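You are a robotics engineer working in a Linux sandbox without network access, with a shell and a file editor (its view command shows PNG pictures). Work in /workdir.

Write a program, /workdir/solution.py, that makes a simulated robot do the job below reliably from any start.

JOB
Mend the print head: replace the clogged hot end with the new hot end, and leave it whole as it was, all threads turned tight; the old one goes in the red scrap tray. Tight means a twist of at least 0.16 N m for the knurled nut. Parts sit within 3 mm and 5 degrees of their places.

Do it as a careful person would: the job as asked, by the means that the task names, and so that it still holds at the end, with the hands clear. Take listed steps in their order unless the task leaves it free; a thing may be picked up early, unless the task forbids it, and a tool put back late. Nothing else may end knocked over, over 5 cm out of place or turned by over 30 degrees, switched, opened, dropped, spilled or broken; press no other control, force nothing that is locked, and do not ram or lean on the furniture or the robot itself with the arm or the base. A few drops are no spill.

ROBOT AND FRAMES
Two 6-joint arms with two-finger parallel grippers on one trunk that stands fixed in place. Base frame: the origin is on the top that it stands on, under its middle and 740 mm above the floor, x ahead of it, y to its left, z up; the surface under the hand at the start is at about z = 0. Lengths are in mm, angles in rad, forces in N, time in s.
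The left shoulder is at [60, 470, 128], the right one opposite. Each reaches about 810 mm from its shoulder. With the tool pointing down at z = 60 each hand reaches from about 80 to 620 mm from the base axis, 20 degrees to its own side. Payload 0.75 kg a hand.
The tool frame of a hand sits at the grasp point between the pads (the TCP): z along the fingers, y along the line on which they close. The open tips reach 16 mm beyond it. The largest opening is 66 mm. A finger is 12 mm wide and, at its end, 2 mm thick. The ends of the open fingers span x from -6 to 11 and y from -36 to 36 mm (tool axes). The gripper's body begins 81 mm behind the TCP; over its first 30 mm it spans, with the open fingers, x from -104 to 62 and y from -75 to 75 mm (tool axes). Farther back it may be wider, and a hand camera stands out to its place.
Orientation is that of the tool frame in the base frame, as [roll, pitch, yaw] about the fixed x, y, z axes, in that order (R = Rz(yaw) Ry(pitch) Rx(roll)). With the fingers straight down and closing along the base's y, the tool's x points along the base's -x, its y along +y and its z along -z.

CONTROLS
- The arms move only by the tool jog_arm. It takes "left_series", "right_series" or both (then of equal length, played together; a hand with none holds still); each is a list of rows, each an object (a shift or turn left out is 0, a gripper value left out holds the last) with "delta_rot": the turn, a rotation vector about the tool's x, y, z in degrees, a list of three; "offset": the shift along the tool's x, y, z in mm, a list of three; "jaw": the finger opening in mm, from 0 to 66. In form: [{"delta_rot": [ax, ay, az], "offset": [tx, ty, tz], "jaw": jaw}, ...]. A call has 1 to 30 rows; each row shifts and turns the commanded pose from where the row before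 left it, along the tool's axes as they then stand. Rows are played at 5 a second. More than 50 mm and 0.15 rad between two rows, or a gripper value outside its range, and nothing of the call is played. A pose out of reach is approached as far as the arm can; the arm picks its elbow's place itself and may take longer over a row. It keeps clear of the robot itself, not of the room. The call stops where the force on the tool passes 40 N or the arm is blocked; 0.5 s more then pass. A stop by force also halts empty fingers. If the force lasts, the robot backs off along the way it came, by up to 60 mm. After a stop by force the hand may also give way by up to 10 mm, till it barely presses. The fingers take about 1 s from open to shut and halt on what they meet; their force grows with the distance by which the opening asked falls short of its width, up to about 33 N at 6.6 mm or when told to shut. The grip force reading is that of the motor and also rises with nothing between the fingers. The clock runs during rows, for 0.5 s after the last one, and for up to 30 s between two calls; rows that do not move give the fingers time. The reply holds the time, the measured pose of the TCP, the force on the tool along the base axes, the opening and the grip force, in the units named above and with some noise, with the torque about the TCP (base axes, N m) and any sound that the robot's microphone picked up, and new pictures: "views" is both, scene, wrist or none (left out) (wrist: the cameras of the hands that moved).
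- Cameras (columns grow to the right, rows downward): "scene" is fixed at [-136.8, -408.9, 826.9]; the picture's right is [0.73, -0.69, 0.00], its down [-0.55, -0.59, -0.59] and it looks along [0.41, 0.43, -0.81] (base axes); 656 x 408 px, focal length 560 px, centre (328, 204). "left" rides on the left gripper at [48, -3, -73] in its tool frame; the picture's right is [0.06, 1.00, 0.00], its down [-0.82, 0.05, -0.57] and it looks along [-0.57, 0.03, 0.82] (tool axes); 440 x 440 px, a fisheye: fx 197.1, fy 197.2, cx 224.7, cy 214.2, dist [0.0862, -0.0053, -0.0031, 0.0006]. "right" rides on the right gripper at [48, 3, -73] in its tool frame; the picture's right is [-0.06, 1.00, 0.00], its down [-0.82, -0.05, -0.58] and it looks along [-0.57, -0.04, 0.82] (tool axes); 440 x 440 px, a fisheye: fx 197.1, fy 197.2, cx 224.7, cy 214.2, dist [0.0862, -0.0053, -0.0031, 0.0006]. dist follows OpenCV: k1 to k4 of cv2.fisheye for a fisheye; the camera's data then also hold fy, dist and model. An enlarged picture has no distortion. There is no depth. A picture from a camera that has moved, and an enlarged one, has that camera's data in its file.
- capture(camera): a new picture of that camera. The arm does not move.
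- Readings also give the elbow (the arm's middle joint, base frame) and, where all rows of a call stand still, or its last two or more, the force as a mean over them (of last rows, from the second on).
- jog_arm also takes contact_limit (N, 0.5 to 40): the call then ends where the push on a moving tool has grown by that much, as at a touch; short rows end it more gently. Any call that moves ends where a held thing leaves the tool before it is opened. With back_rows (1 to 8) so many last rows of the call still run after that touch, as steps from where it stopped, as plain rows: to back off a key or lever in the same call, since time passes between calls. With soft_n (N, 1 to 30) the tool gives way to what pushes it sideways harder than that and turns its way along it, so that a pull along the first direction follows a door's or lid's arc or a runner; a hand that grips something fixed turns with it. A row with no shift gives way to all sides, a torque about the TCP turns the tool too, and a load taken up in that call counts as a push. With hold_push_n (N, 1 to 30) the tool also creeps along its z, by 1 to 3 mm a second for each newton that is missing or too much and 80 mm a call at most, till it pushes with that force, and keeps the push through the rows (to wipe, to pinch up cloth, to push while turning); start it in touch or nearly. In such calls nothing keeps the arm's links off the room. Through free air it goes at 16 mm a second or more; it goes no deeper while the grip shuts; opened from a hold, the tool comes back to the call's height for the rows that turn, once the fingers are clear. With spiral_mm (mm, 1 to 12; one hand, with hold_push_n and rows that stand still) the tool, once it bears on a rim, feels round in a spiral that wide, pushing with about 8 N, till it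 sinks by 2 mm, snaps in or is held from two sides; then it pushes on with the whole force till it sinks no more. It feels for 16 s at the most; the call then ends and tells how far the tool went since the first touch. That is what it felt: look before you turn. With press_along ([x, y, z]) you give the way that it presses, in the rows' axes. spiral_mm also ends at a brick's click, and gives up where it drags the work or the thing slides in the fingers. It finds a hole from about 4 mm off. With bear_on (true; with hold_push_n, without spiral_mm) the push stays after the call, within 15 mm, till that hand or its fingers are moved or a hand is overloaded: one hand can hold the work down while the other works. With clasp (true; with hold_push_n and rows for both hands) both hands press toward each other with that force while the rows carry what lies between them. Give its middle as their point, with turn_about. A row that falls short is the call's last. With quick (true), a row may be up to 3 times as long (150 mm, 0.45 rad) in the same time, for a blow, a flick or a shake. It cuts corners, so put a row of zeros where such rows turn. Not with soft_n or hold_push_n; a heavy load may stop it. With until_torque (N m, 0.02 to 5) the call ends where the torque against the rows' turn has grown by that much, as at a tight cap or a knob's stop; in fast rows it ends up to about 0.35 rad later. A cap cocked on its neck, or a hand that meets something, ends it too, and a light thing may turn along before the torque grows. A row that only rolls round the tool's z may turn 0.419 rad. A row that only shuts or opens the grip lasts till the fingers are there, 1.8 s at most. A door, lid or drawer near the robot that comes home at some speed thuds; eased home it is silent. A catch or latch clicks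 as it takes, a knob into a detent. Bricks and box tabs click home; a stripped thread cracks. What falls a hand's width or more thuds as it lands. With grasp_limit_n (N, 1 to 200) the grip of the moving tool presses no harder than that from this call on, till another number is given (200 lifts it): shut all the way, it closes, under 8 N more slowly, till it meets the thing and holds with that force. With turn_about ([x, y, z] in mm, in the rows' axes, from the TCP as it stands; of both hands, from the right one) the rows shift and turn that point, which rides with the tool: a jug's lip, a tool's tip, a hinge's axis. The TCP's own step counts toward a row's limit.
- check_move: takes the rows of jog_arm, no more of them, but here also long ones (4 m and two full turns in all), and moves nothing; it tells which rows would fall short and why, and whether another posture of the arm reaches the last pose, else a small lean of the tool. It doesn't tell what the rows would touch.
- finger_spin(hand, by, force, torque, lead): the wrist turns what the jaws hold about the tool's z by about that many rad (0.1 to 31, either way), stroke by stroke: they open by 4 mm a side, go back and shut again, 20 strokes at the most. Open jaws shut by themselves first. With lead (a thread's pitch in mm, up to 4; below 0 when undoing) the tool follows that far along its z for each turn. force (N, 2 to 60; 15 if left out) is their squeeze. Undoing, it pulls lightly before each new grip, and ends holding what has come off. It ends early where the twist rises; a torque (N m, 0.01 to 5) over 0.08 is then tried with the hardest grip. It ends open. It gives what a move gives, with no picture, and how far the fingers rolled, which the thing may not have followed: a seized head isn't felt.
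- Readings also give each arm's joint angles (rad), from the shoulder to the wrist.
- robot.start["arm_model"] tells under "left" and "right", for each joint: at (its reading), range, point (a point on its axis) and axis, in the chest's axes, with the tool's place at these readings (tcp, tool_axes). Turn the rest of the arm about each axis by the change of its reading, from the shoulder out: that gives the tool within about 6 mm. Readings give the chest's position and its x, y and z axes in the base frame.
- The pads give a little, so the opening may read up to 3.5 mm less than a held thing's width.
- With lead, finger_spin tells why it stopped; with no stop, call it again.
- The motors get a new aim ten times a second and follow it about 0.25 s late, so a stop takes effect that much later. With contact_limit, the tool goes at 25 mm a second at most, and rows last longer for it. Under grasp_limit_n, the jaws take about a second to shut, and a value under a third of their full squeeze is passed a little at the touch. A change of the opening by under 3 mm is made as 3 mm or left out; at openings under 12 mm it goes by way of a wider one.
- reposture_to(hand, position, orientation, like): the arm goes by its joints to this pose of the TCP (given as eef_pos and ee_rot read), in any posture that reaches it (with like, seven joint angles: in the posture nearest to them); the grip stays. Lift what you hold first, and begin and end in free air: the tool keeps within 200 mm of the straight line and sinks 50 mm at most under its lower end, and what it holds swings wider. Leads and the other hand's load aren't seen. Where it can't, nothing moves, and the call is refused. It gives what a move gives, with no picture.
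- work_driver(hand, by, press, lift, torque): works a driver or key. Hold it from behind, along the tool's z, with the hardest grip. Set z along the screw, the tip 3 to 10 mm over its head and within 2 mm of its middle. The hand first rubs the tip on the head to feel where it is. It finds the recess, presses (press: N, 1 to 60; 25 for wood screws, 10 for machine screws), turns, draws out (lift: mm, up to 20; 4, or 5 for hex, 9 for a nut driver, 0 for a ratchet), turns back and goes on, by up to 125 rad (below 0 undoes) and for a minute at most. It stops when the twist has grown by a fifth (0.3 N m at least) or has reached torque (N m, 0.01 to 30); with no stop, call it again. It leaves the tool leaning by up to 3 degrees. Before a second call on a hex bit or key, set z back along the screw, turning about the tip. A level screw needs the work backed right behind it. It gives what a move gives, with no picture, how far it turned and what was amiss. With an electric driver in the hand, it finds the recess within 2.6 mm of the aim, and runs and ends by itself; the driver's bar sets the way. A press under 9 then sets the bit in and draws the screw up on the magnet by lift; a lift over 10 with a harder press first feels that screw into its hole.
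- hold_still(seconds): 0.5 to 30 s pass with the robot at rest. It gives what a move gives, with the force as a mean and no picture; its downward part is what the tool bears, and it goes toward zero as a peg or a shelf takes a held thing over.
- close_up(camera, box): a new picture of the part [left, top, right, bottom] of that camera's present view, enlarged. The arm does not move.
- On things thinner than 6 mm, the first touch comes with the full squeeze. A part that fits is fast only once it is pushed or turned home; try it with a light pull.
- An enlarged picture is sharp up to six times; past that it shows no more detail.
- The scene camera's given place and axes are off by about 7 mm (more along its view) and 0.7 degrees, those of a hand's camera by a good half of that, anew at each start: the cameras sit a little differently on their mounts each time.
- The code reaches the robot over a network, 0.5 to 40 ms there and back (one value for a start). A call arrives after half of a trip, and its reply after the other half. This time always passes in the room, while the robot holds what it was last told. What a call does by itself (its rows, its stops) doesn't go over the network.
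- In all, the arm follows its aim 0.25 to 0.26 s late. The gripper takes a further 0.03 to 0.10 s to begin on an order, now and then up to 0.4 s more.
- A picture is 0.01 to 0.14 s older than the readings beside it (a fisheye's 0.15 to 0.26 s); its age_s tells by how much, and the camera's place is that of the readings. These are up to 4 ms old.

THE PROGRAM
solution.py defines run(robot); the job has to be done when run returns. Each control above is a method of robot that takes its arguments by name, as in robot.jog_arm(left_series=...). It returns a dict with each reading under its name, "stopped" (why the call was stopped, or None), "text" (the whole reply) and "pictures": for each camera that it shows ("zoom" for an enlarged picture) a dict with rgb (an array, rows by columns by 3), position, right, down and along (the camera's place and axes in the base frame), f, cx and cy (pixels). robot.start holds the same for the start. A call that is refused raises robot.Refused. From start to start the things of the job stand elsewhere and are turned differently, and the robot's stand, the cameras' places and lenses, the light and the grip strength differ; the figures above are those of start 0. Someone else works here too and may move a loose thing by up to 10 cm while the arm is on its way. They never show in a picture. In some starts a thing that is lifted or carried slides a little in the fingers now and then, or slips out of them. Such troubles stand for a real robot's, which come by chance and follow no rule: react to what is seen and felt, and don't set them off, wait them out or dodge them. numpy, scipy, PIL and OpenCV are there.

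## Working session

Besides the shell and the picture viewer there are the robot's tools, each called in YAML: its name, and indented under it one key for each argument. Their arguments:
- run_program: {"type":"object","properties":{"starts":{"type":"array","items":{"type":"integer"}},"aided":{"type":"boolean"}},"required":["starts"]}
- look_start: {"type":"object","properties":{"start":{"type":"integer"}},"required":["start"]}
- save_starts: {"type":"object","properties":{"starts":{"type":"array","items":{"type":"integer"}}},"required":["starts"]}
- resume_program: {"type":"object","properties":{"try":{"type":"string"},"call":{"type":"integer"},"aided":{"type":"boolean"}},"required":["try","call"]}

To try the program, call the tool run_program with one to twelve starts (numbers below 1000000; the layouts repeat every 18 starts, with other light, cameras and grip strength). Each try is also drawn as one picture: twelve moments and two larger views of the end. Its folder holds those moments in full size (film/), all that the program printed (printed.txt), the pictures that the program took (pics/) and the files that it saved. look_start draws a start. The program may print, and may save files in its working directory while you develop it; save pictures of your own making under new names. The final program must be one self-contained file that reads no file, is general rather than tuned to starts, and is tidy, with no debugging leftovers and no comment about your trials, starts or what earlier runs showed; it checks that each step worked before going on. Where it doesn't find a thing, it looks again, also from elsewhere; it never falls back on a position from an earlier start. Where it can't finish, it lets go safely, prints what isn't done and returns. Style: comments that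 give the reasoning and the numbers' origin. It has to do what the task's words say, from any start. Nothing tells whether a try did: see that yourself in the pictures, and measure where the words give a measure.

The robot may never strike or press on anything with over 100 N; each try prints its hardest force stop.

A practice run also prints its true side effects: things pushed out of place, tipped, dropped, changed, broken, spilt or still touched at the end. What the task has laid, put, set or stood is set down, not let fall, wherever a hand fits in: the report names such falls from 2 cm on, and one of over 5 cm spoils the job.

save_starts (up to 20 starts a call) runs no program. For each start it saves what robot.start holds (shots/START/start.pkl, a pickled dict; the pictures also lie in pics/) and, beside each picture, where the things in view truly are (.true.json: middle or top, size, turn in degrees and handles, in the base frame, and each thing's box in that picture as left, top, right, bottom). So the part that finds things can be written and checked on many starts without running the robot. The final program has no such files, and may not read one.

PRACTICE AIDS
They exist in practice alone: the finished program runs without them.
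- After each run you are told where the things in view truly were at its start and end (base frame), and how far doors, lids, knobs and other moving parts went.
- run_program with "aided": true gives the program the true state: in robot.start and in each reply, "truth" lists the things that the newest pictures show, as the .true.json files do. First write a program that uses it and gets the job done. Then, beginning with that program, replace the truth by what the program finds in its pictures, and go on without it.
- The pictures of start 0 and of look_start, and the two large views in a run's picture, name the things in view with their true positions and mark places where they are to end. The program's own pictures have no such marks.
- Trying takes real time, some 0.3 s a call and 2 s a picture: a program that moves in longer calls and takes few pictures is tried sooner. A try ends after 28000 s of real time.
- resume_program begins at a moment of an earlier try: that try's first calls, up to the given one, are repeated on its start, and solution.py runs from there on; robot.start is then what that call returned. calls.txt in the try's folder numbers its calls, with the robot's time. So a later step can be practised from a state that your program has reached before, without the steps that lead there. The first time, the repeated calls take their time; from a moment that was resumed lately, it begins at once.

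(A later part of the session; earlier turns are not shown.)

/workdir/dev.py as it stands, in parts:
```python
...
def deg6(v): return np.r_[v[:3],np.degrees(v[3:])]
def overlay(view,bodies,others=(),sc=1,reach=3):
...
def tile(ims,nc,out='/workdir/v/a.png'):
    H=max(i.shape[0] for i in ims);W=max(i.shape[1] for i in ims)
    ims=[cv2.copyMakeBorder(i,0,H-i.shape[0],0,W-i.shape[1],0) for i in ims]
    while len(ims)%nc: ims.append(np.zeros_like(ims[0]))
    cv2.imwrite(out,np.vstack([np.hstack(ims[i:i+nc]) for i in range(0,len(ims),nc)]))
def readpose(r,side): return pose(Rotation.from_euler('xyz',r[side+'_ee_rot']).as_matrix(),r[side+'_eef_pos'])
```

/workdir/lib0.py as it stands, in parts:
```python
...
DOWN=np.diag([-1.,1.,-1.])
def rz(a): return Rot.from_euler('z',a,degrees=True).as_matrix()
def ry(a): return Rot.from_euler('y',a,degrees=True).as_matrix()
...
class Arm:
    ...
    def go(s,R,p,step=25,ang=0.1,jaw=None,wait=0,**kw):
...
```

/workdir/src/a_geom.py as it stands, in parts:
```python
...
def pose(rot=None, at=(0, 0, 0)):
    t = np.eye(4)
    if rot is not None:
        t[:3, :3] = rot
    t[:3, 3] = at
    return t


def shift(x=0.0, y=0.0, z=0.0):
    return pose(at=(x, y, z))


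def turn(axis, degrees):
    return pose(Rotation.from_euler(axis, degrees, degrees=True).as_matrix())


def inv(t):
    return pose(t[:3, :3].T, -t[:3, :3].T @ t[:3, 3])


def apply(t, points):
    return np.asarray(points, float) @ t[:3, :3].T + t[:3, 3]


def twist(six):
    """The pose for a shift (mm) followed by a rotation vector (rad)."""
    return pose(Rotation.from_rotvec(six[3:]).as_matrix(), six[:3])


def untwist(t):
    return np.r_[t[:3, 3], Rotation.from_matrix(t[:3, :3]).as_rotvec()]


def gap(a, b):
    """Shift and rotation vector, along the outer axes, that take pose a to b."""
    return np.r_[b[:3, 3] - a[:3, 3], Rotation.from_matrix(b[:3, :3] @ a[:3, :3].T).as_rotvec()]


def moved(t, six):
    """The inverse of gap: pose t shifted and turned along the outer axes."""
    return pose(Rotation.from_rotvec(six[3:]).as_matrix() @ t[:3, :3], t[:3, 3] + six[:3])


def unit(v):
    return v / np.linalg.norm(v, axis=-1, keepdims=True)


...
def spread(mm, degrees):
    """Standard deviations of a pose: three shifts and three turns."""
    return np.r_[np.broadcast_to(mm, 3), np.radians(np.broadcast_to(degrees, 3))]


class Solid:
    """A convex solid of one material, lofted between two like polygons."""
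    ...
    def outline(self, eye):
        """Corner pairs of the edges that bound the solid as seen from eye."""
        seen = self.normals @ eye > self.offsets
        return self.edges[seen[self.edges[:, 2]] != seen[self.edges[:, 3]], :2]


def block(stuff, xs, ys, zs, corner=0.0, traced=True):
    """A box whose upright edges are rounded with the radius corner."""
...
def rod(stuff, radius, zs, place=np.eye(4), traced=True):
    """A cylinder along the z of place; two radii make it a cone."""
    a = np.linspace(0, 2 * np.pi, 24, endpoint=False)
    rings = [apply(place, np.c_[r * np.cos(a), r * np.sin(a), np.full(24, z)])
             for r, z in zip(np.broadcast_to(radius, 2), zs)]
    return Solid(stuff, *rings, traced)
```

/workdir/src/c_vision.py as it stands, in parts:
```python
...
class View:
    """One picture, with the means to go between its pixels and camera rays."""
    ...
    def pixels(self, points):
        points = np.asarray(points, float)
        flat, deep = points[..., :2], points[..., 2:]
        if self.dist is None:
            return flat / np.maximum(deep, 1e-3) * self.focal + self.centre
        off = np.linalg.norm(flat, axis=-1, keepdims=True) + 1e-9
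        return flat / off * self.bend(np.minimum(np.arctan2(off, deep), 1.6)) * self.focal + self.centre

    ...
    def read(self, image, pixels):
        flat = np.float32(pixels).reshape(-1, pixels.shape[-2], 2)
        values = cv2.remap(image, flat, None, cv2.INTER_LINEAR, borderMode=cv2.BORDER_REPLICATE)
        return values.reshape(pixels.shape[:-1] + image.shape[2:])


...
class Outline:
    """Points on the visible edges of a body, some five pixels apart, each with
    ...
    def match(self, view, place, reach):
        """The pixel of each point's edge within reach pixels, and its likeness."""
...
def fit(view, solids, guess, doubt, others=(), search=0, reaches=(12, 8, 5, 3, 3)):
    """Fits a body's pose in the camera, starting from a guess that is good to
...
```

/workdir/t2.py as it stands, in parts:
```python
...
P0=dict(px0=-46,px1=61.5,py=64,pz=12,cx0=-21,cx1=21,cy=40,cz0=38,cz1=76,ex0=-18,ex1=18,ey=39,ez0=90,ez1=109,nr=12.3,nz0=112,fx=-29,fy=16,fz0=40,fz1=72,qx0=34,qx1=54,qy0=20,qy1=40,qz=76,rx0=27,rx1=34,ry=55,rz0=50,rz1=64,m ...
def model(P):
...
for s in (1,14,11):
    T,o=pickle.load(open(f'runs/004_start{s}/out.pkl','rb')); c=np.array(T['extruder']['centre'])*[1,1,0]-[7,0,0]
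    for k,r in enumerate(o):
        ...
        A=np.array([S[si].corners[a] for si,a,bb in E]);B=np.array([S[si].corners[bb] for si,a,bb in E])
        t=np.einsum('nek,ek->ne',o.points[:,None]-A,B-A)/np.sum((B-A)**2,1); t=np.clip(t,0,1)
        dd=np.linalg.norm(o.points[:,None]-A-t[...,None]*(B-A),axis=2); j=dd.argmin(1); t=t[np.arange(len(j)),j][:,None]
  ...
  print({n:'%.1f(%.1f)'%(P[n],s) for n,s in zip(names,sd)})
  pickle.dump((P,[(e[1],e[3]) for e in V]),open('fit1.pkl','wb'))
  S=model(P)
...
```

View /workdir/v/a.png

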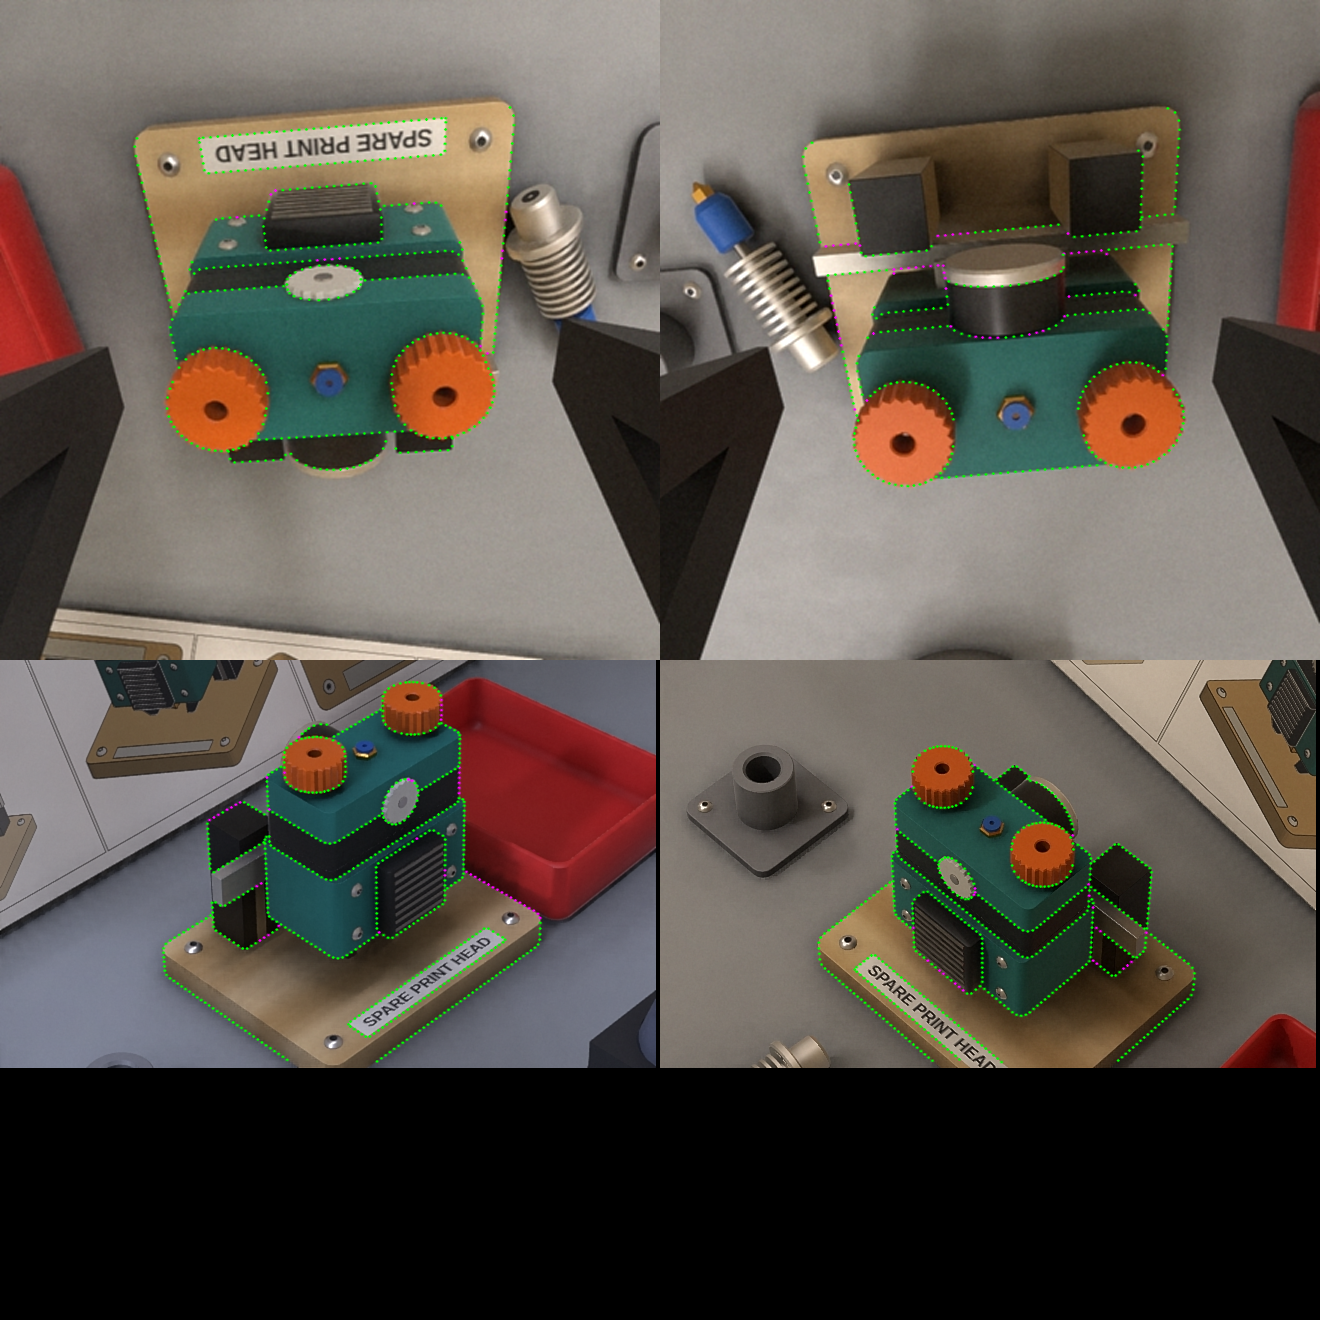

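```bash
cd /workdir; cat > paramfit.py <<'E'
def paramfit(model,P0,V,iters=4,fixed=(),sd0=3,reach=(6,6,3,3,3,3,3,3),minshare=0.3):
    """V: dicts v, place, guess, doubt, others, arg, search ; model(P,arg)->solids"""
    P=dict(P0); names=list(P)
    for it in range(iters):
        H=np.eye(len(names))/sd0**2; b=np.array([(P[n]-P0[n]) for n in names])/sd0**2
        for e in V:
            v=e['v']; S=model(P,e['arg']); dS=[model({**P,n:P[n]+0.01},e['arg']) for n in names]
            f=fit(v,S,e['guess'],e['doubt'],e['others'],search=e['search']); pl=e['place']=f.place; e['fit']=f
            if f.share<minshare: continue
            o=Outline(v,S,pl,e['others']); tg,like=o.match(v,pl,reach[it])
            E=[(si,a,bb) for si,s in enumerate(S) if s.traced for a,bb in s.outline(inv(pl)[:3,3])]
            A=np.array([S[si].corners[a] for si,a,bb in E]);B=np.array([S[si].corners[bb] for si,a,bb in E])
            t=np.einsum('nek,ek->ne',o.points[:,None]-A,B-A)/np.sum((B-A)**2,1); t=np.clip(t,0,1)
            dd=np.linalg.norm(o.points[:,None]-A-t[...,None]*(B-A),axis=2); j=dd.argmin(1); t=t[np.arange(len(j)),j][:,None]
            def pts(SS):
                A=np.array([SS[si].corners[a] for si,a,bb in E]);B=np.array([SS[si].corners[bb] for si,a,bb in E]); return A[j]*(1-t)+B[j]*t
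            miss=lambda X,p:np.sum((v.pixels(apply(p,X))-tg)*o.normals,1)
            e0=miss(o.points,pl); w=o.weight*like*(like>.25)/(1+(e0/(reach[it]/3.5))**2)
            Jp=np.stack([(miss(pts(d),pl)-e0)/0.01 for d in dS],1); Jc=np.stack([(miss(o.points,pl@twist(1e-4*x))-e0)/1e-4 for x in np.eye(6)],1)
            Hcc=Jc.T@(w[:,None]*Jc)+np.diag(e['doubt']**-2.); Hpc=Jp.T@(w[:,None]*Jc); K=Hpc@np.linalg.inv(Hcc)
            H+=Jp.T@(w[:,None]*Jp)-K@Hpc.T; b+=Jp.T@(w*e0)-K@(Jc.T@(w*e0)+untwist(inv(e['guess'])@pl)/e['doubt']**2)
        for n in fixed:
            i=names.index(n); H[i,i]+=1e4; b[i]+=1e4*(P[n]-P0[n])
        for n,x in zip(names,-np.linalg.solve(H,b)): P[n]+=x
    sd=np.sqrt(np.diag(np.linalg.inv(H)))
    print(' '.join('%s=%.2f(%.2f)'%(n,P[n],s) for n,s in zip(names,sd)))
    return P
E
cat > t3.py <<'E'
exec(open('t2.py').read().split("V=[]")[0]); exec(open('paramfit.py').read())
MOUNT={'right':pose(Rotation.from_rotvec(np.radians([-26.93,-28.54,90.2])).as_matrix(),(47.6,3.2,-73.5)),'left':pose(Rotation.from_rotvec(np.radians([-28.1,-26.45,83.63])).as_matrix(),(47.7,-3.2,-72))}
def fm(P,w):
    g=type('g',(),P); out=[]
    for s in(1,-1):
        y=w/2+g.y0; yb=w/2+g.yb
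        out.append(Solid('black',[(g.x0,s*y,g.z),(g.x1,s*y,g.z),(g.x1,s*(y+g.t0),g.z),(g.x0,s*(y+g.t0),g.z)],[(g.x2,s*yb,-14),(g.x3,s*yb,-14),(g.x3,s*(y+g.t1),-14),(g.x2,s*(y+g.t1),-14)]))
    return out
V=[]
for s in (0,3,5,7):
    T,o=pickle.load(open(f'runs/005_start{s}/out.pkl','rb'))
    for k,(r0,r) in enumerate(o[:5]):
        side='right' if k<3 else 'left'
        V.append(dict(v=View(r['pictures']['zoom']),guess=inv(MOUNT[side]),doubt=spread(3,.5),others=[],arg=r0[side+'_gripper_width'],search=18,tag=(s,side)))
F0=dict(x0=-6,x1=6,z=16,y0=0,yb=0,t0=1.5,x2=-6,x3=14,t1=14)
P=paramfit(fm,F0,V,6,fixed=('x0','z'),reach=(12,12,6,6,3,3),minshare=.1)
for e in V: print(e['tag'],e['arg'],'%.2f'%e['fit'].share,deg6(untwist(inv(e['guess'])@e['place'])))
tile([overlay(V[i]['v'],[(fm(P,V[i]['arg']),V[i]['place'])]) for i in(0,2,3)],3)
pickle.dump((P,[(e['tag'],e['place']) for e in V]),open('fit2.pkl','wb'))
E
time python3 t3.py
```

```text
x0=-6.00(0.01) x1=4.15(0.12) z=16.00(0.01) y0=0.07(0.09) yb=2.95(0.12) t0=1.66(0.20) x2=-16.40(0.26) x3=9.85(0.16) t1=15.95(0.31)
(0, 'right') 66.0 0.62 [ 1.11 -3.18  3.61 -0.02 -0.26  0.17]
(0, 'right') 40.1 0.30 [ 1.09 -3.17  3.62 -0.05 -0.12  0.12]
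(0, 'right') 13.9 0.16 [ 1.94 -3.05  1.56 -0.05 -0.04  0.06]
(0, 'left') 66.0 0.75 [ 3.72 -4.95  0.84  0.3   0.41  0.12]
(0, 'left') 29.9 0.62 [ 3.67 -4.97  0.82  0.26  0.52  0.21]
(3, 'right') 66.0 0.57 [ 7.39 -1.92 -1.44 -0.04 -0.15 -0.07]
(3, 'right') 40.0 0.55 [ 7.95 -1.16 -3.38 -0.33 -0.    0.1 ]
(3, 'right') 14.0 0.44 [ 7.24 -1.2  -1.68 -0.2   0.08  0.12]
(3, 'left') 66.0 0.66 [ 1.36 -1.65  5.4   0.14 -0.25  0.36]
(3, 'left') 30.0 0.60 [ 1.2  -1.65  5.63  0.14 -0.11  0.38]
(5, 'right') 65.9 0.17 [ 4.05  0.38  1.83  0.08  0.12 -0.15]
(5, 'right') 40.0 0.13 [ 3.59  0.49  0.36  0.1  -0.   -0.14]
(5, 'right') 14.0 0.15 [ 1.85 -2.42 -6.66 -0.1  -0.06  0.06]
(5, 'left') 65.9 0.23 [ 0.91 -2.43  0.68  0.36  0.32  0.01]
(5, 'left') 29.9 0.32 [ 8.34  1.01 -0.96  0.49 -0.14  0.05]
(7, 'right') 65.9 0.54 [ 2.14  1.15  1.7  -0.06  0.02  0.06]
(7, 'right') 40.0 0.44 [ 1.91  1.15  2.21 -0.07  0.03 -0.  ]
(7, 'right') 14.0 0.46 [ 1.36  1.14  3.34 -0.02  0.11 -0.05]
(7, 'left') 65.9 0.17 [-0.22  8.05  0.5  -0.31  0.06  0.12]
(7, 'left') 30.0 0.16 [-0.83  4.39 -4.29  0.    0.08 -0.09]
real	0m3.580s
user	0m3.564s
sys	0m0.155s
```

View /workdir/v/a.png

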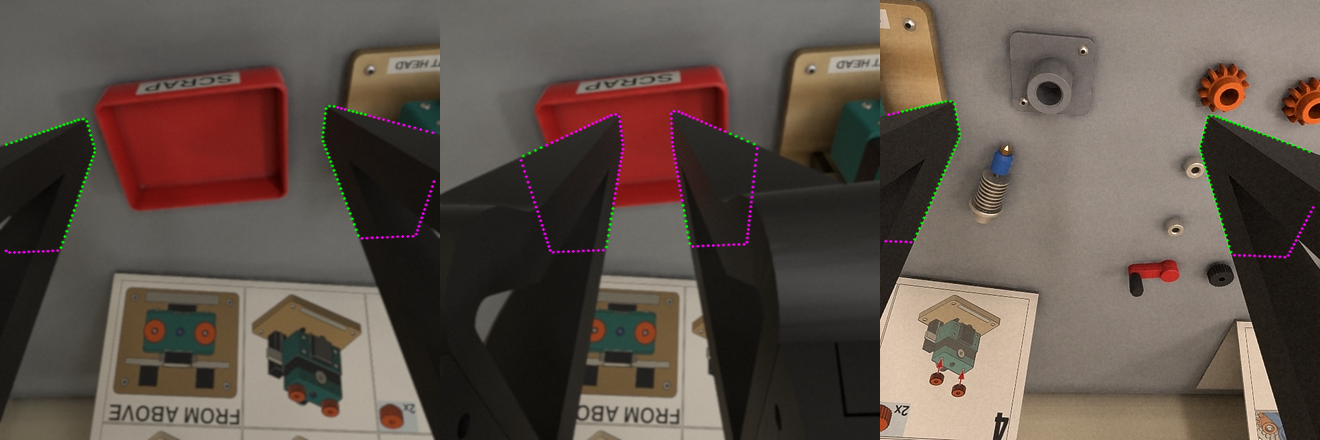

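```bash
cd /workdir; cat > t3.py <<'E'
exec(open('t2.py').read().split("V=[]")[0]); exec(open('paramfit.py').read())
MOUNT={'right':pose(Rotation.from_rotvec(np.radians([-26.93,-28.54,90.2])).as_matrix(),(47.6,3.2,-73.5)),'left':pose(Rotation.from_rotvec(np.radians([-28.1,-26.45,83.63])).as_matrix(),(47.7,-3.2,-72))}
def fm(P,w):
    g=type('g',(),P); out=[]
    for s in(1,-1):
        y=w/2+g.y0; yb=w/2+g.yb
        out.append(Solid('black',[(g.x0,s*y,g.z),(g.x1,s*y,g.z),(g.x1,s*(y+g.t0),g.z),(g.x0,s*(y+g.t0),g.z)],[(g.x2,s*yb,-14),(g.x3,s*yb,-14),(g.x3,s*(y+g.t1),-14),(g.x2,s*(y+g.t1),-14)]))
    out.append(block('black',(-60,15),(-90,90),(-30,-13),traced=False))
    return out
def grey(p): return View({**p,'rgb':np.repeat(p['rgb'].max(2,keepdims=True),3,2)})
V=[]
for s in (0,3,5,7):
    T,o=pickle.load(open(f'runs/005_start{s}/out.pkl','rb'))
    for k,(r0,r) in enumerate(o[:5]):
        side='right' if k<3 else 'left'
        V.append(dict(v=grey(r['pictures']['zoom']),guess=inv(MOUNT[side]),doubt=spread(4,.4),others=[],arg=r0[side+'_gripper_width'],search=42,tag=(s,side)))
F0=dict(x0=-6,x1=4.2,z=16,y0=0,yb=2,t0=1.6,x2=-16,x3=10,t1=16)
P=paramfit(fm,F0,V,6,fixed=('x0','z'),reach=(12,6,6,3,3,3),minshare=.1)
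for e in V: print(e['tag'],e['arg'],'%.2f'%e['fit'].share,deg6(untwist(inv(e['guess'])@e['place'])), inv(e['place'])[:3,3])
tile([overlay(V[i]['v'],[(fm(P,V[i]['arg']),V[i]['place'])]) for i in(2,10,18)],3)
pickle.dump((P,[(e['tag'],e['place']) for e in V]),open('fit2.pkl','wb'))
P1,pl=pickle.load(open('fit1.pkl','rb')); pl={t:p for p,t in pl}
for s in (0,3,5,7):
    T,o=pickle.load(open(f'runs/005_start{s}/out.pkl','rb')); c=np.array(T['extruder']['centre'])*[1,1,0]-[7,0,0]
    def res(x):
        r=[]
        for k in range(5,9):
            R=readpose(o[k][0],'right'); M=twist(x[6:])@MOUNT['right']
            r+=list(deg6(gap(moved(R,x[:6])@M,shift(*c)@inv(pl[s,k])))*[1,1,1,4,4,4])
        return np.r_[r,x[8]*10,x[11]*100]
    q=least_squares(res,np.zeros(12)); print(s,'D',deg6(q.x[:6]),'M',(twist(q.x[6:])@MOUNT['right'])[:3,3],np.degrees(q.x[9:]),'rms',q.fun.std().round(2))
E
time python3 t3.py
```

```text
x0=-6.00(0.01) x1=8.88(0.87) z=16.00(0.01) y0=-0.19(0.13) yb=2.00(3.00) t0=1.60(0.16) x2=-16.00(3.00) x3=14.92(0.90) t1=14.93(0.79)
(0, 'right') 66.0 0.83 [-3.39 -3.14  3.1  -0.05 -0.19  0.13] [ 50.75   6.29 -76.77]
(0, 'right') 40.1 0.98 [-3.46 -3.21  3.33 -0.02 -0.32 -0.01] [ 50.63   6.44 -77.11]
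(0, 'right') 13.9 1.00 [-1.9  -2.81 -0.38 -0.03 -0.26  0.03] [ 49.17   6.02 -73.35]
(0, 'left') 66.0 1.00 [-0.7  -5.11  0.2  -0.    0.25 -0.01] [ 48.72   1.92 -71.98]
(0, 'left') 29.9 0.98 [-0.48 -5.06 -0.37  0.06  0.42  0.02] [ 48.7    1.77 -71.28]
(3, 'right') 66.0 1.00 [ 3.55 -1.02 -4.24 -0.11  0.02  0.2 ] [ 44.09   4.2  -69.23]
(3, 'right') 40.0 1.00 [ 3.62 -1.06 -4.37 -0.19  0.04  0.17] [ 44.04   4.36 -69.09]
(3, 'right') 14.0 1.00 [ 3.79 -1.03 -4.77 -0.16  0.02  0.1 ] [ 43.85   4.35 -68.7 ]
(3, 'left') 66.0 0.98 [-3.1  -1.82  4.75 -0.09 -0.2   0.22] [ 50.53  -1.45 -76.93]
(3, 'left') 30.0 1.00 [-2.9  -1.82  4.29 -0.08 -0.13  0.21] [ 50.42  -1.47 -76.41]
(5, 'right') 65.9 0.96 [ 1.64  1.31  3.78  0.06 -0.1  -0.18] [ 45.81   1.96 -77.36]
(5, 'right') 40.0 1.00 [ 1.67  1.35  3.71  0.11 -0.1  -0.19] [ 45.79   1.86 -77.29]
(5, 'right') 14.0 0.96 [ 2.12  1.4   2.56  0.15 -0.09 -0.22] [ 45.36   1.78 -76.14]
(5, 'left') 65.9 0.82 [ 3.63  1.35  2.58  0.24 -0.05 -0.46] [ 44.04  -4.5  -74.6 ]
(5, 'left') 29.9 0.81 [ 4.32  0.76  0.48  0.35  0.15 -0.49] [ 43.6   -4.03 -72.34]
(7, 'right') 65.9 1.00 [-2.3   1.17  1.05 -0.05  0.03  0.06] [ 49.93   2.04 -74.52]
(7, 'right') 40.0 1.00 [-2.28  1.19  1.02 -0.05  0.04  0.02] [ 49.93   2.07 -74.48]
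(7, 'right') 14.0 1.00 [-1.95  1.24  0.29  0.01  0.03 -0.04] [ 49.58   1.98 -73.76]
(7, 'left') 65.9 0.83 [ 6.95 -2.05 -0.14  0.09  0.09 -0.17] [ 40.87  -1.14 -71.79]
(7, 'left') 30.0 1.00 [ 8.27 -0.53 -4.76 -0.04  0.4   0.25] [ 39.88  -2.79 -66.97]
0 D [ 3.79  1.34  3.93 -1.   -2.76 -1.05] M [ 50.53   6.29 -73.78] [-0.08  0.34 -0.  ] rms 0.11
3 D [ 0.98 -1.55 -4.39 -0.84  0.17  2.8 ] M [ 43.81   4.74 -73.54] [0.26 0.06 0.  ] rms 0.09
5 D [ 2.75 -3.54  4.68 -1.31  0.28  3.11] M [ 45.45   1.73 -73.73] [-0.23  0.26  0.  ] rms 0.12
7 D [-0.28  2.87  2.06  0.6  -0.97  1.58] M [ 49.67   1.92 -73.56] [-0.1   0.07 -0.  ] rms 0.1
real	0m3.478s
user	0m3.555s
sys	0m0.107s
```

View /workdir/v/a.png

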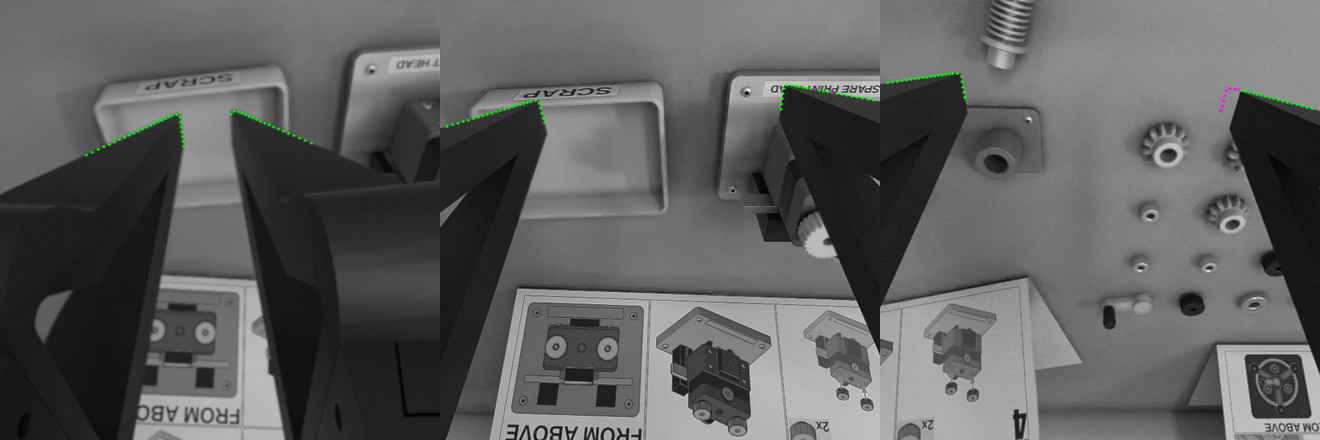

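```bash
cd /workdir; sed -i "s/    out.append(block('black',(-60,15),(-90,90),(-30,-13),traced=False))/    for o in out: o.edges=o.edges[o.edges[:,3]!=5]/; s/F0=dict(x0=-6,x1=4.2,z=16,y0=0,yb=2,t0=1.6,x2=-16,x3=10,t1=16)/F0=dict(x0=-1.5,x1=8.6,z=16,y0=0,yb=2.9,t0=1.6,x2=-12,x3=14.4,t1=15)/; s/fixed=('x0','z')/fixed=('x1','z')/" t3.py; python3 t3.py | head -21
cat > exp.py <<'E'
def run(robot):
    Arm.show=lambda s:None
    a=Arm(robot,'right'); l=Arm(robot,'left')
    T={t['name']:t for t in robot.start['truth']}
    c=np.array(T['extruder']['centre'])*[1,1,0]+[-7,0,0]
    out=[]
    l.go(DOWN,[250,400,300],step=45)
    a.go(DOWN,[100,-200,220],step=45,wait=2)
    out.append((a.last,robot.close_up(camera='right',box=[125,130,325,330])))
    az=np.degrees(np.arctan2(c[1]+470,c[0]-60))
    P=[(0,0,0,[0,0,170]),(0,0,0,[3,3,175]),(0,0,0,[0,0,170]),(0,0,0,[0,0,280]),(0,0,0,[-100,-130,120]),(0,0,0,[-100,-130,40]),(0,0,0,[-100,-130,200]),(90,0,0,[-10,-10,220]),(90,0,0,[10,120,180]),(180,0,0,[80,0,180]),(90,0,0,[0,0,200]),(az,-30,0,[0,0,200]),(az,-60,0,[0,0,200]),(az,-60,0,[0,0,160]),(az,-75,0,[-20,-60,160]),(az-30,-60,0,[0,0,170]),(az+25,-60,0,[0,0,170]),(az,0,0,[0,0,200]),(az,30,0,[-60,-140,150])]
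    for yaw,pit,rol,p in P:
        r=a.go(rz(yaw)@ry(pit)@DOWN,c+p,step=45,ang=0.14,wait=2)
        r=robot.capture(camera='right'); pic=r['pictures']['right']
        d=c+[0,0,60]-pic['position']; x=np.array([d@pic['right'],d@pic['down'],d@pic['along']]); o=np.hypot(*x[:2]); th=np.arctan2(o,x[2]); u=x[:2]/o*th*(1+.08*th*th)*197+[224,214]
        h=min(100,197*105/np.linalg.norm(d)); u=np.clip(u,h,440-h)
        try: z=robot.close_up(camera='right',box=[u[0]-h,u[1]-h,u[0]+h,u[1]+h])
        except robot.Refused as e: print(e); z=None
        out.append((a.last,r,z))
    pickle.dump((T,robot.start['arm_model'],out),open('out.pkl','wb'))
E
cat lib0.py exp.py > solution.py
```

```text
x0=-1.39(0.09) x1=8.60(0.01) z=16.00(0.01) y0=-0.11(0.10) yb=2.97(0.10) t0=1.67(0.15) x2=-12.32(0.22) x3=14.45(0.24) t1=15.50(0.71)
(0, 'right') 66.0 0.90 [-3.19 -3.19  3.25 -0.06 -0.27  0.13] [ 50.44   6.36 -76.98]
(0, 'right') 40.1 0.98 [-3.25 -3.2   3.38 -0.05 -0.29  0.03] [ 50.46   6.45 -77.13]
(0, 'right') 13.9 1.00 [-2.21 -3.    0.85 -0.08 -0.19  0.03] [ 49.57   6.28 -74.51]
(0, 'left') 66.0 1.00 [-0.58 -4.96  0.52  0.25  0.34  0.1 ] [ 48.71   1.36 -72.24]
(0, 'left') 29.9 0.99 [-0.45 -4.99  0.12  0.21  0.46  0.14] [ 48.74   1.4  -71.74]
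(3, 'right') 66.0 0.98 [ 3.75 -1.17 -4.01 -0.35 -0.03  0.1 ] [ 43.82   4.71 -69.49]
(3, 'right') 40.0 0.99 [ 3.74 -1.16 -3.98 -0.36 -0.01  0.08] [ 43.86   4.74 -69.5 ]
(3, 'right') 14.0 1.00 [ 3.68 -1.16 -3.9  -0.34  0.03  0.03] [ 43.96   4.75 -69.55]
(3, 'left') 66.0 0.92 [-2.94 -1.68  4.99  0.14 -0.22  0.33] [ 50.33  -2.   -77.19]
(3, 'left') 30.0 1.00 [-2.92 -1.7   4.89  0.1  -0.11  0.34] [ 50.45  -1.94 -76.99]
(5, 'right') 65.9 0.95 [ 1.81  1.24  4.1  -0.   -0.17 -0.21] [ 45.54   2.13 -77.74]
(5, 'right') 40.0 0.97 [ 1.75  1.26  4.22  0.02 -0.15 -0.24] [ 45.63   2.1  -77.84]
(5, 'right') 14.0 0.98 [ 1.81  1.28  4.02  0.06 -0.1  -0.26] [ 45.65   2.05 -77.6 ]
(5, 'left') 65.9 0.93 [ 4.27  0.88  1.32  0.45 -0.01 -0.56] [ 43.46  -4.24 -73.29]
(5, 'left') 29.9 0.88 [ 4.33  0.88  1.19  0.56  0.16 -0.43] [ 43.61  -4.47 -73.03]
(7, 'right') 65.9 0.90 [-2.13  1.1   1.28 -0.16 -0.02  0.  ] [ 49.7    2.31 -74.79]
(7, 'right') 40.0 0.97 [-2.24  1.09  1.51 -0.2   0.04 -0.08] [ 49.88   2.44 -74.97]
(7, 'right') 14.0 1.00 [-2.22  1.14  1.42 -0.08  0.09 -0.06] [ 49.94   2.22 -74.83]
(7, 'left') 65.9 1.00 [ 8.45 -0.4  -4.38  0.14  0.23  0.31] [ 39.51  -3.19 -67.45]
(7, 'left') 30.0 0.98 [ 8.36 -0.42 -4.2   0.16  0.32  0.35] [ 39.7   -3.21 -67.57]
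```

run_program:
  starts: [1,7]
  aided: true

```text
start 1: the program ran to its end; ended at 39 s after 60 calls; force stops 0; side effects: none; picture: runs/006_start1/film.png
truly, at the start (base frame, mm): new hot end middle [260.0, 49.0, 12.0], turned 128.0 degrees; extruder middle [248.0, -40.0, 94.0], turned -90.0 degrees; knurled nut middle [241.0, -12.0, 116.0], turned -90.0 degrees; knurled nut middle [241.0, -68.0, 116.0], turned -90.0 degrees; scrap top [256.0, -215.0, 4.0], turned -87.0 degrees; red scrap tray middle [256.0, -215.0, 16.0], turned -87.0 degrees; spacer middle [303.0, 218.0, 6.0], turned -99.0 degrees; planet gear middle [234.0, 221.0, 11.0], turned -72.0 degrees; spacer middle [372.0, 217.0, 6.0], turned -101.0 degrees; print head leaflet middle [566.0, -91.0, 133.0], turned -103.0 degrees; crank middle [438.0, 209.0, 16.0], turned -82.0 degrees; planet gear middle [302.0, 286.0, 11.0], turned -77.0 degrees; planet gear middle [239.0, 287.0, 11.0], turned -115.0 degrees; spacer middle [371.0, 284.0, 6.0], turned -92.0 degrees; thumb nut middle [437.0, 280.0, 8.0], turned -90.0 degrees; brass bush middle [303.0, 350.0, 11.0], turned -109.0 degrees
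truly, at the end (base frame, mm): new hot end middle [260.0, 49.0, 12.0], turned 128.0 degrees; extruder middle [248.0, -40.0, 94.0], turned -90.0 degrees; knurled nut middle [241.0, -12.0, 116.0], turned -90.0 degrees; knurled nut middle [241.0, -68.0, 116.0], turned -90.0 degrees; scrap top [256.0, -215.0, 4.0], turned -87.0 degrees; red scrap tray middle [256.0, -215.0, 16.0], turned -87.0 degrees; brass bush middle [237.0, 350.0, 11.0], turned -109.0 degrees; brass bush middle [304.0, 411.0, 11.0], turned -76.0 degrees; large bearing middle [235.0, 415.0, 4.0], turned -97.0 degrees; brass bush middle [303.0, 350.0, 11.0], turned -109.0 degrees; sun gear middle [365.0, 415.0, 24.0], turned -72.0 degrees; planet gear middle [239.0, 287.0, 11.0], turned -115.0 degrees; planet gear middle [302.0, 286.0, 11.0], turned -77.0 degrees; thumb nut middle [366.0, 350.0, 8.0], turned -90.0 degrees; gearbox base middle [299.0, 540.0, 32.0], turned -90.0 degrees; spacer middle [371.0, 284.0, 6.0], turned -92.0 degrees

start 7: the program ran to its end; ended at 39 s after 60 calls; force stops 1, the hardest at 47 N; side effects: none; picture: runs/006_start7/film.png
truly, at the start (base frame, mm): new hot end middle [137.0, 69.0, 12.0], turned 72.0 degrees; extruder middle [248.0, -90.0, 94.0], turned -90.0 degrees; knurled nut middle [241.0, -62.0, 116.0], turned -90.0 degrees; knurled nut middle [241.0, -118.0, 116.0], turned -90.0 degrees; scrap top [256.0, -265.0, 4.0], turned -87.0 degrees; sun gear middle [365.0, 365.0, 24.0], turned -72.0 degrees; gearbox base middle [299.0, 490.0, 32.0], turned -90.0 degrees; thumb nut middle [431.0, 362.0, 8.0], turned -90.0 degrees; gearbox leaflet middle [625.0, 490.0, 133.0], turned -90.0 degrees; brass bush middle [305.0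, 361.0, 11.0], turned -76.0 degrees; red scrap tray middle [256.0, -265.0, 16.0], turned -87.0 degrees; thumb nut middle [366.0, 300.0, 8.0], turned -90.0 degrees; large bearing middle [438.0, 300.0, 4.0], turned -83.0 degrees; brass bush middle [303.0, 300.0, 11.0], turned -109.0 degrees; large bearing middle [235.0, 365.0, 4.0], turned -97.0 degrees; top bridge middle [436.0, 680.0, 4.0], turned -70.0 degrees
truly, at the end (base frame, mm): new hot end middle [137.0, 69.0, 12.0], turned 72.0 degrees; extruder middle [248.0, -90.0, 94.0], turned -90.0 degrees; knurled nut middle [241.0, -62.0, 116.0], turned -90.0 degrees; knurled nut middle [241.0, -118.0, 116.0], turned -90.0 degrees; red scrap tray middle [256.0, -265.0, 16.0], turned -87.0 degrees; planet gear middle [234.0, 171.0, 11.0], turned -73.0 degrees; spacer middle [303.0, 167.0, 6.0], turned -99.0 degrees; brass bush middle [305.0, 361.0, 11.0], turned -76.0 degrees; large bearing middle [235.0, 365.0, 4.0], turned -97.0 degrees; print head leaflet middle [551.0, -117.0, 133.0], turned -73.0 degrees; brass bush middle [237.0, 300.0, 11.0], turned -109.0 degrees; sun gear middle [365.0, 365.0, 24.0], turned -72.0 degrees; gearbox base middle [299.0, 490.0, 32.0], turned -90.0 degrees; brass bush middle [303.0, 300.0, 11.0], turned -109.0 degrees; spacer middle [372.0, 167.0, 6.0], turned -101.0 degrees; thumb nut middle [366.0, 300.0, 8.0], turned -90.0 degrees
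```

```bash
cd /workdir; cat > src/b_models.py <<'E'

# ---------------------------------------------------------------------------
# The parts, as measured on enlarged pictures from all sides. The print head's
# frame lies on the table under the hot end's axis, x toward the rail.
# ---------------------------------------------------------------------------

# Colours as they look beside a table of grey level 140.
COLOUR = dict(table=(140, 140, 140), wood=(165, 135, 95), label=(205, 205, 205), teal=(35, 95, 90),
              orange=(200, 90, 28), red=(160, 40, 40), blue=(45, 75, 140), brass=(190, 135, 50),
              metal=(185, 185, 185), grey=(110, 110, 112), black=(35, 35, 35), finger=(38, 38, 38))
PIXEL_MIDDLE = 0.5
FISHEYE_RADIUS = 228
LENS_GAMMA = 1.0
ALONG_X = turn("y", 90)

FRAME = [block("wood", (-45, 62), (-65, 65), (0, 12), 6),
         block("label", (-41.5, -30.5), (-42, 42), (11, 12.2)),
         block("teal", (-22, 22), (-39, 39), (38, 76), 4),
         block("black", (-30, -22), (-16.4, 16.4), (40.5, 74.5)),
         block("black", (34, 54), (20, 40), (12, 70)),
         block("black", (34, 54), (-40, -20), (12, 70)),
         block("metal", (28, 34), (-56, 56), (48, 62))]
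DECK = 76.0
EXTRUDER = [block("black", (-19, 19), (-39, 39), (0, 18.5), 4),
            block("teal", (-19, 19), (-39, 39), (18.5, 33), 4),
            rod("black", 15.4, (19, 31.7), shift(z=17) @ ALONG_X),
            rod("metal", 15.4, (31.7, 35.2), shift(z=17) @ ALONG_X),
            rod("metal", 9.6, (-21, -19), shift(z=20.2) @ ALONG_X)]
NUT = [rod("orange", 12.1, (5, 15))]


def placed(solids, place):
    return [Solid(s.stuff, *np.split(apply(place, s.corners), 2), s.traced) for s in solids]


def fingers(opening, stuff="finger", back=-50.0):
    """The two wedges in the tool frame, from the tips to z = back."""
    wedges = []
    for side in (1, -1):
        rings = []
        for z in (16.0, back):
            t = (16 - z) / 30
            inner, outer = side * (opening / 2 + 3 * t), side * (opening / 2 + 1.6 + 13.9 * t)
            rings.append([(-1.4 - 10.9 * t, inner, z), (8.6 + 5.8 * t, inner, z),
                          (8.6 + 5.8 * t, outer, z), (-1.4 - 10.9 * t, outer, z)])
        wedge = Solid(stuff, *rings)
        wedge.edges = wedge.edges[wedge.edges[:, 3] != 5]
        wedges.append(wedge)
    return wedges

E
cat > t4.py <<'E'
exec(open('dev.py').read())
from scipy.optimize import least_squares
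MOUNT={'right':pose(Rotation.from_rotvec(np.radians([-26.93,-28.54,90.2])).as_matrix(),(47.6,3.2,-73.5))}
def grey(p): return View({**p,'rgb':np.repeat(p['rgb'].max(2,keepdims=True),3,2)})
HEAD=FRAME+placed(EXTRUDER,shift(z=76))+placed(NUT,shift(0,28,109))+placed(NUT,shift(0,-28,109))
def FK(m,q):
    T=np.eye(4); axes=[]
    for i in (0,1,3,4,5,6):
        a=unit(np.array(m['axis'][i])); p=np.array(m['point'][i])+[0,0,128]
        axes.append((T[:3,:3]@a,apply(T,p)))
        T=T@shift(*p)@pose(Rotation.from_rotvec(a*(q[i]-m['at'][i])).as_matrix())@shift(*-p)
    return T@pose(Rotation.from_matrix(np.array(m['tool_axes']).T).as_matrix(),np.array(m['tcp'])+[0,0,128]),axes
ims=[]; data={}
for s in (1,7):
    T,am,o=pickle.load(open(f'runs/006_start{s}/out.pkl','rb')); c=np.array(T['extruder']['centre'])*[1,1,0]-[7,0,0]
    v=grey(o[0][1]['pictures']['zoom'])
    f=max((fit(v,fingers(66,'black',-14),shift(z=dz)@inv(MOUNT['right']),spread(4,.4),search=42) for dz in(-5,0,5)),key=lambda f:f.count)
    M=inv(f.place); print(s,'mount',M[:3,3],f.share); D=[]
    for k,(r,raw,z) in enumerate(o[1:]):
        R=readpose(r,'right'); oth=[(fingers(66),inv(M))]
        v=View(raw['pictures']['right']); g=inv(R@M)@shift(*c)
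        f=fit(v,HEAD,g,spread(15,4),oth,search=24); f0=f
        if z: v=View(z['pictures']['zoom']); f=fit(v,HEAD,f.place,spread(15,4),oth,reaches=(5,3,3))
        Tt=shift(*c)@inv(f.place)@inv(M); Tt0=shift(*c)@inv(f0.place)@inv(M)
        print(k,r['stopped'],'%.2f %.2f'%(f0.share,f.share),deg6(gap(R,Tt)),'raw-zoom',deg6(gap(Tt,Tt0)).round(1),'fk',deg6(gap(R,FK(am['right'],r['right_joint angles'])[0]))[:3].round(1))
        D.append((np.array(r['right_joint angles']),R,Tt,f.share,np.array(r['right_force'])))
        if s==1 and k in(5,8,12,14,15,18): ims.append(overlay(v,[(HEAD,f.place)],oth))
    data[s]=(am['right'],D)
pickle.dump(data,open('fit3.pkl','wb')); tile(ims,3)
E
python3 t4.py
```

```text
1 mount [ 43.99   1.72 -74.59] 0.9799174083241625
0 None 0.99 0.97 [-0.13  4.98 -0.41  0.25 -3.24 -0.6 ] raw-zoom [-0.2  0.   0.4  0.1 -0.2  0.1] fk [0.3 0.2 0.7]
1 None 0.97 0.97 [-0.33  4.86 -0.72  0.11 -3.17 -0.76] raw-zoom [-0.1  0.   0.3  0.  -0.1  0.1] fk [-0.2 -0.4 -0. ]
2 None 0.97 0.97 [-0.21  4.87 -0.61  0.06 -3.18 -0.67] raw-zoom [-0.1  0.1  0.4  0.  -0.1  0. ] fk [ 0.  -0.2  0.3]
3 None 0.92 0.90 [-0.73  5.14 -1.05  0.11 -2.93 -1.88] raw-zoom [-1.5  0.4 -0.1 -0.1 -0.6  0.1] fk [-0.2  0.1 -0.2]
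4 None 0.97 0.95 [ 0.8   5.01 -1.08  0.54 -2.96  0.26] raw-zoom [ 0.4 -0.1  0.6 -0.1  0.1  0.1] fk [ 0.1  0.1 -0. ]
5 None 0.61 0.30 [-2.84  7.31 -1.27  1.04 -2.6  -0.1 ] raw-zoom [ 0.5 -0.4 -0.   0.   0.   0.2] fk [0.1 0.1 0.1]
6 None 0.87 0.89 [-1.22  3.81 -2.59  0.81 -4.11 -0.36] raw-zoom [10.3  1.2  1.7 -0.4  1.9  1.1] fk [-0.1  0.1  0.1]
7 None 0.96 0.97 [-0.13  4.99 -0.89 -0.2  -3.01 -1.03] raw-zoom [-0.3 -0.2  0.7  0.  -0.   0. ] fk [ 0.  -0.1 -0.1]
8 None 0.93 0.96 [-2.55  3.49 -0.04 -0.07 -2.79 -2.13] raw-zoom [ 0.1 -1.1  1.5 -0.1  0.   0.1] fk [0.3 0.  0.4]
9 None 0.76 0.76 [-0.31  4.1  -0.23 -1.1  -3.43 -0.85] raw-zoom [ 0.7 -0.1  0.  -0.   0.5  0.1] fk [-0.  -0.  -0.1]
10 None 0.90 0.94 [ 0.29  4.9  -0.84 -0.42 -2.98 -0.86] raw-zoom [ 0.2 -0.1 -0.1  0.1  0.1  0.1] fk [ 0.5  0.2 -0.3]
11 None 0.98 0.93 [-2.17  5.41  1.18  0.06 -2.09  0.13] raw-zoom [-0.3  0.1  0.6 -0.1  0.  -0.1] fk [-0.3  0.2  0.6]
12 None 0.97 0.93 [-7.91  7.09  2.15  0.18 -1.26  1.31] raw-zoom [-0.  -0.4  0.   0.2  0.   0.1] fk [ 0.3 -0.1  0.5]
13 None 0.96 0.90 [-6.84  6.19  1.22  0.15 -1.2   1.69] raw-zoom [-0.2 -0.4  0.2  0.1 -0.1  0.1] fk [-0.1 -0.  -0.2]
14 None 0.95 0.90 [-6.5   6.34  1.16  0.14 -1.23  1.69] raw-zoom [-0.1 -0.3  0.3  0.   0.   0.2] fk [ 0.1  0.1 -0.3]
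15 None 0.94 0.90 [-6.32  6.27  0.94  0.1  -1.27  1.51] raw-zoom [-0.2 -0.4  0.3  0.1 -0.   0.1] fk [ 0.5  0.1 -0.2]
16 None 0.94 0.89 [-6.58  6.34  1.31  0.32 -1.1   1.38] raw-zoom [-0.  -0.2  0.3  0.1  0.1  0. ] fk [-0.1  0.3  0.2]
17 None 0.99 0.96 [ 0.65  4.64 -1.01 -0.01 -3.02 -0.85] raw-zoom [ 0.3 -0.   0.1  0.   0.1  0.2] fk [ 0.2 -0.   0. ]
18 None 0.85 0.90 [ 1.04  2.15 -3.18 -0.76 -3.39 -0.18] raw-zoom [ 0.3  0.   0.2 -0.   0.1  0.1] fk [ 0.1  0.1 -0.1]
7 mount [ 49.87   2.23 -75.24] 0.9176734626006554
0 None 0.98 0.97 [-0.12  2.71  0.03  0.79 -0.94  1.54] raw-zoom [ 0.1  0.1  0.1  0.  -0.1  0. ] fk [-0.6 -0.1 -0.5]
1 None 0.99 0.97 [-0.02  3.01  0.05  0.77 -0.95  1.52] raw-zoom [-0.   0.1  0.3  0.  -0.1  0. ] fk [0.4 0.1 0.1]
2 None 0.98 0.97 [-0.09  2.99 -0.05  0.75 -0.94  1.52] raw-zoom [-0.   0.1  0.2  0.  -0.1  0. ] fk [0.3 0.2 0. ]
3 None 0.94 0.92 [ 0.6   2.93 -0.13  0.73 -0.83  1.28] raw-zoom [-1.7  0.3 -0.4 -0.  -0.7 -0.1] fk [-0.1  0.2 -0.1]
4 None 0.97 0.95 [-0.66  2.71 -0.92  0.92 -0.92  1.55] raw-zoom [-0.6  1.8  2.7 -0.6  0.5 -0.7] fk [-0.1  0.3  0.2]
5 None 0.46 0.22 [-2.33  5.88 -0.04  1.27 -0.46  0.71] raw-zoom [ 1.2 -1.5  0.1 -0.4 -0.2  0.6] fk [0.4 0.4 0.7]
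6 None 0.89 0.93 [-2.04  2.38 -1.85  1.07 -1.45  1.6 ] raw-zoom [ 6.6  2.2  0.4 -0.5  1.   0.5] fk [ 0.1  0.3 -0.2]
7 None 0.89 0.97 [-0.01  2.87 -0.04  0.63 -0.83  1.33] raw-zoom [ 0.1  0.2  0.2 -0.1  0.1  0. ] fk [ 0.1 -0.  -0.2]
8 None 0.93 0.93 [-0.51  3.14  0.54  0.82 -0.8   1.28] raw-zoom [-0.  -0.3  0.3  0.1  0.1  0.1] fk [ 0.3 -0.1 -0.5]
9 None 0.80 0.81 [ 0.25  2.77  0.04  0.24 -0.89  1.43] raw-zoom [-0.3 -0.2  0.3  0.  -0.2 -0.1] fk [-0.2 -0.1  0.2]
10 None 0.95 0.96 [-0.13  3.05  0.23  0.55 -0.81  1.49] raw-zoom [-0.1 -0.1  0.6  0.   0.1  0. ] fk [ 0.1 -0.1  0.2]
11 None 0.99 0.94 [-0.87  3.14  1.6   0.28 -1.36  1.47] raw-zoom [-0.3 -0.2  0.5  0.  -0.1 -0.1] fk [-0.1 -0.2  0.1]
12 None 0.96 0.83 [-2.37  2.55  2.75  0.09 -1.59  1.51] raw-zoom [-0.1  0.1 -0.3  0.3 -0.2  0.3] fk [ 0.4 -0.4 -0. ]
13 None 0.90 0.82 [-4.18  2.94  2.87  0.11 -1.6   1.72] raw-zoom [ 0.1 -0.   0.2 -0.   0.2  0. ] fk [-0.3  0.1  0.5]
14 None 0.85 0.87 [-5.26  2.34  3.26 -0.03 -1.64  1.1 ] raw-zoom [-0.2 -0.2  0.4 -0.1  0.1 -0.1] fk [-0.1 -0.1 -0.4]
15 None 0.92 0.73 [-0.43 -1.02  2.56 -1.34 -1.39  0.55] raw-zoom [ 0.1 -0.   0.1 -0.   0.2  0. ] fk [ 0.  -0.1 -0.1]
16 None 0.93 0.82 [ 0.01  0.88  2.02 -0.48 -1.67  0.21] raw-zoom [ 0.1 -0.1  0.1  0.   0.1  0. ] fk [0.2 0.3 0.5]
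17 None 0.93 0.83 [-0.48  1.    1.63 -0.45 -1.99  0.6 ] raw-zoom [ 0.1 -0.   0.2  0.   0.1  0. ] fk [ 0.1 -0.1 -0.4]
18 stopped in row 5 (right hand): the force on the tool passed its limit at 47 N (the readings are from after the stop); the commanded pose is now the measured one 0.94 0.84 [-0.98 -1.21 -0.52 -1.04 -1.75  0.81] raw-zoom [-0.1  0.   0.1 -0.1  0.  -0.1] fk [-0.4  0.2  0. ]
```

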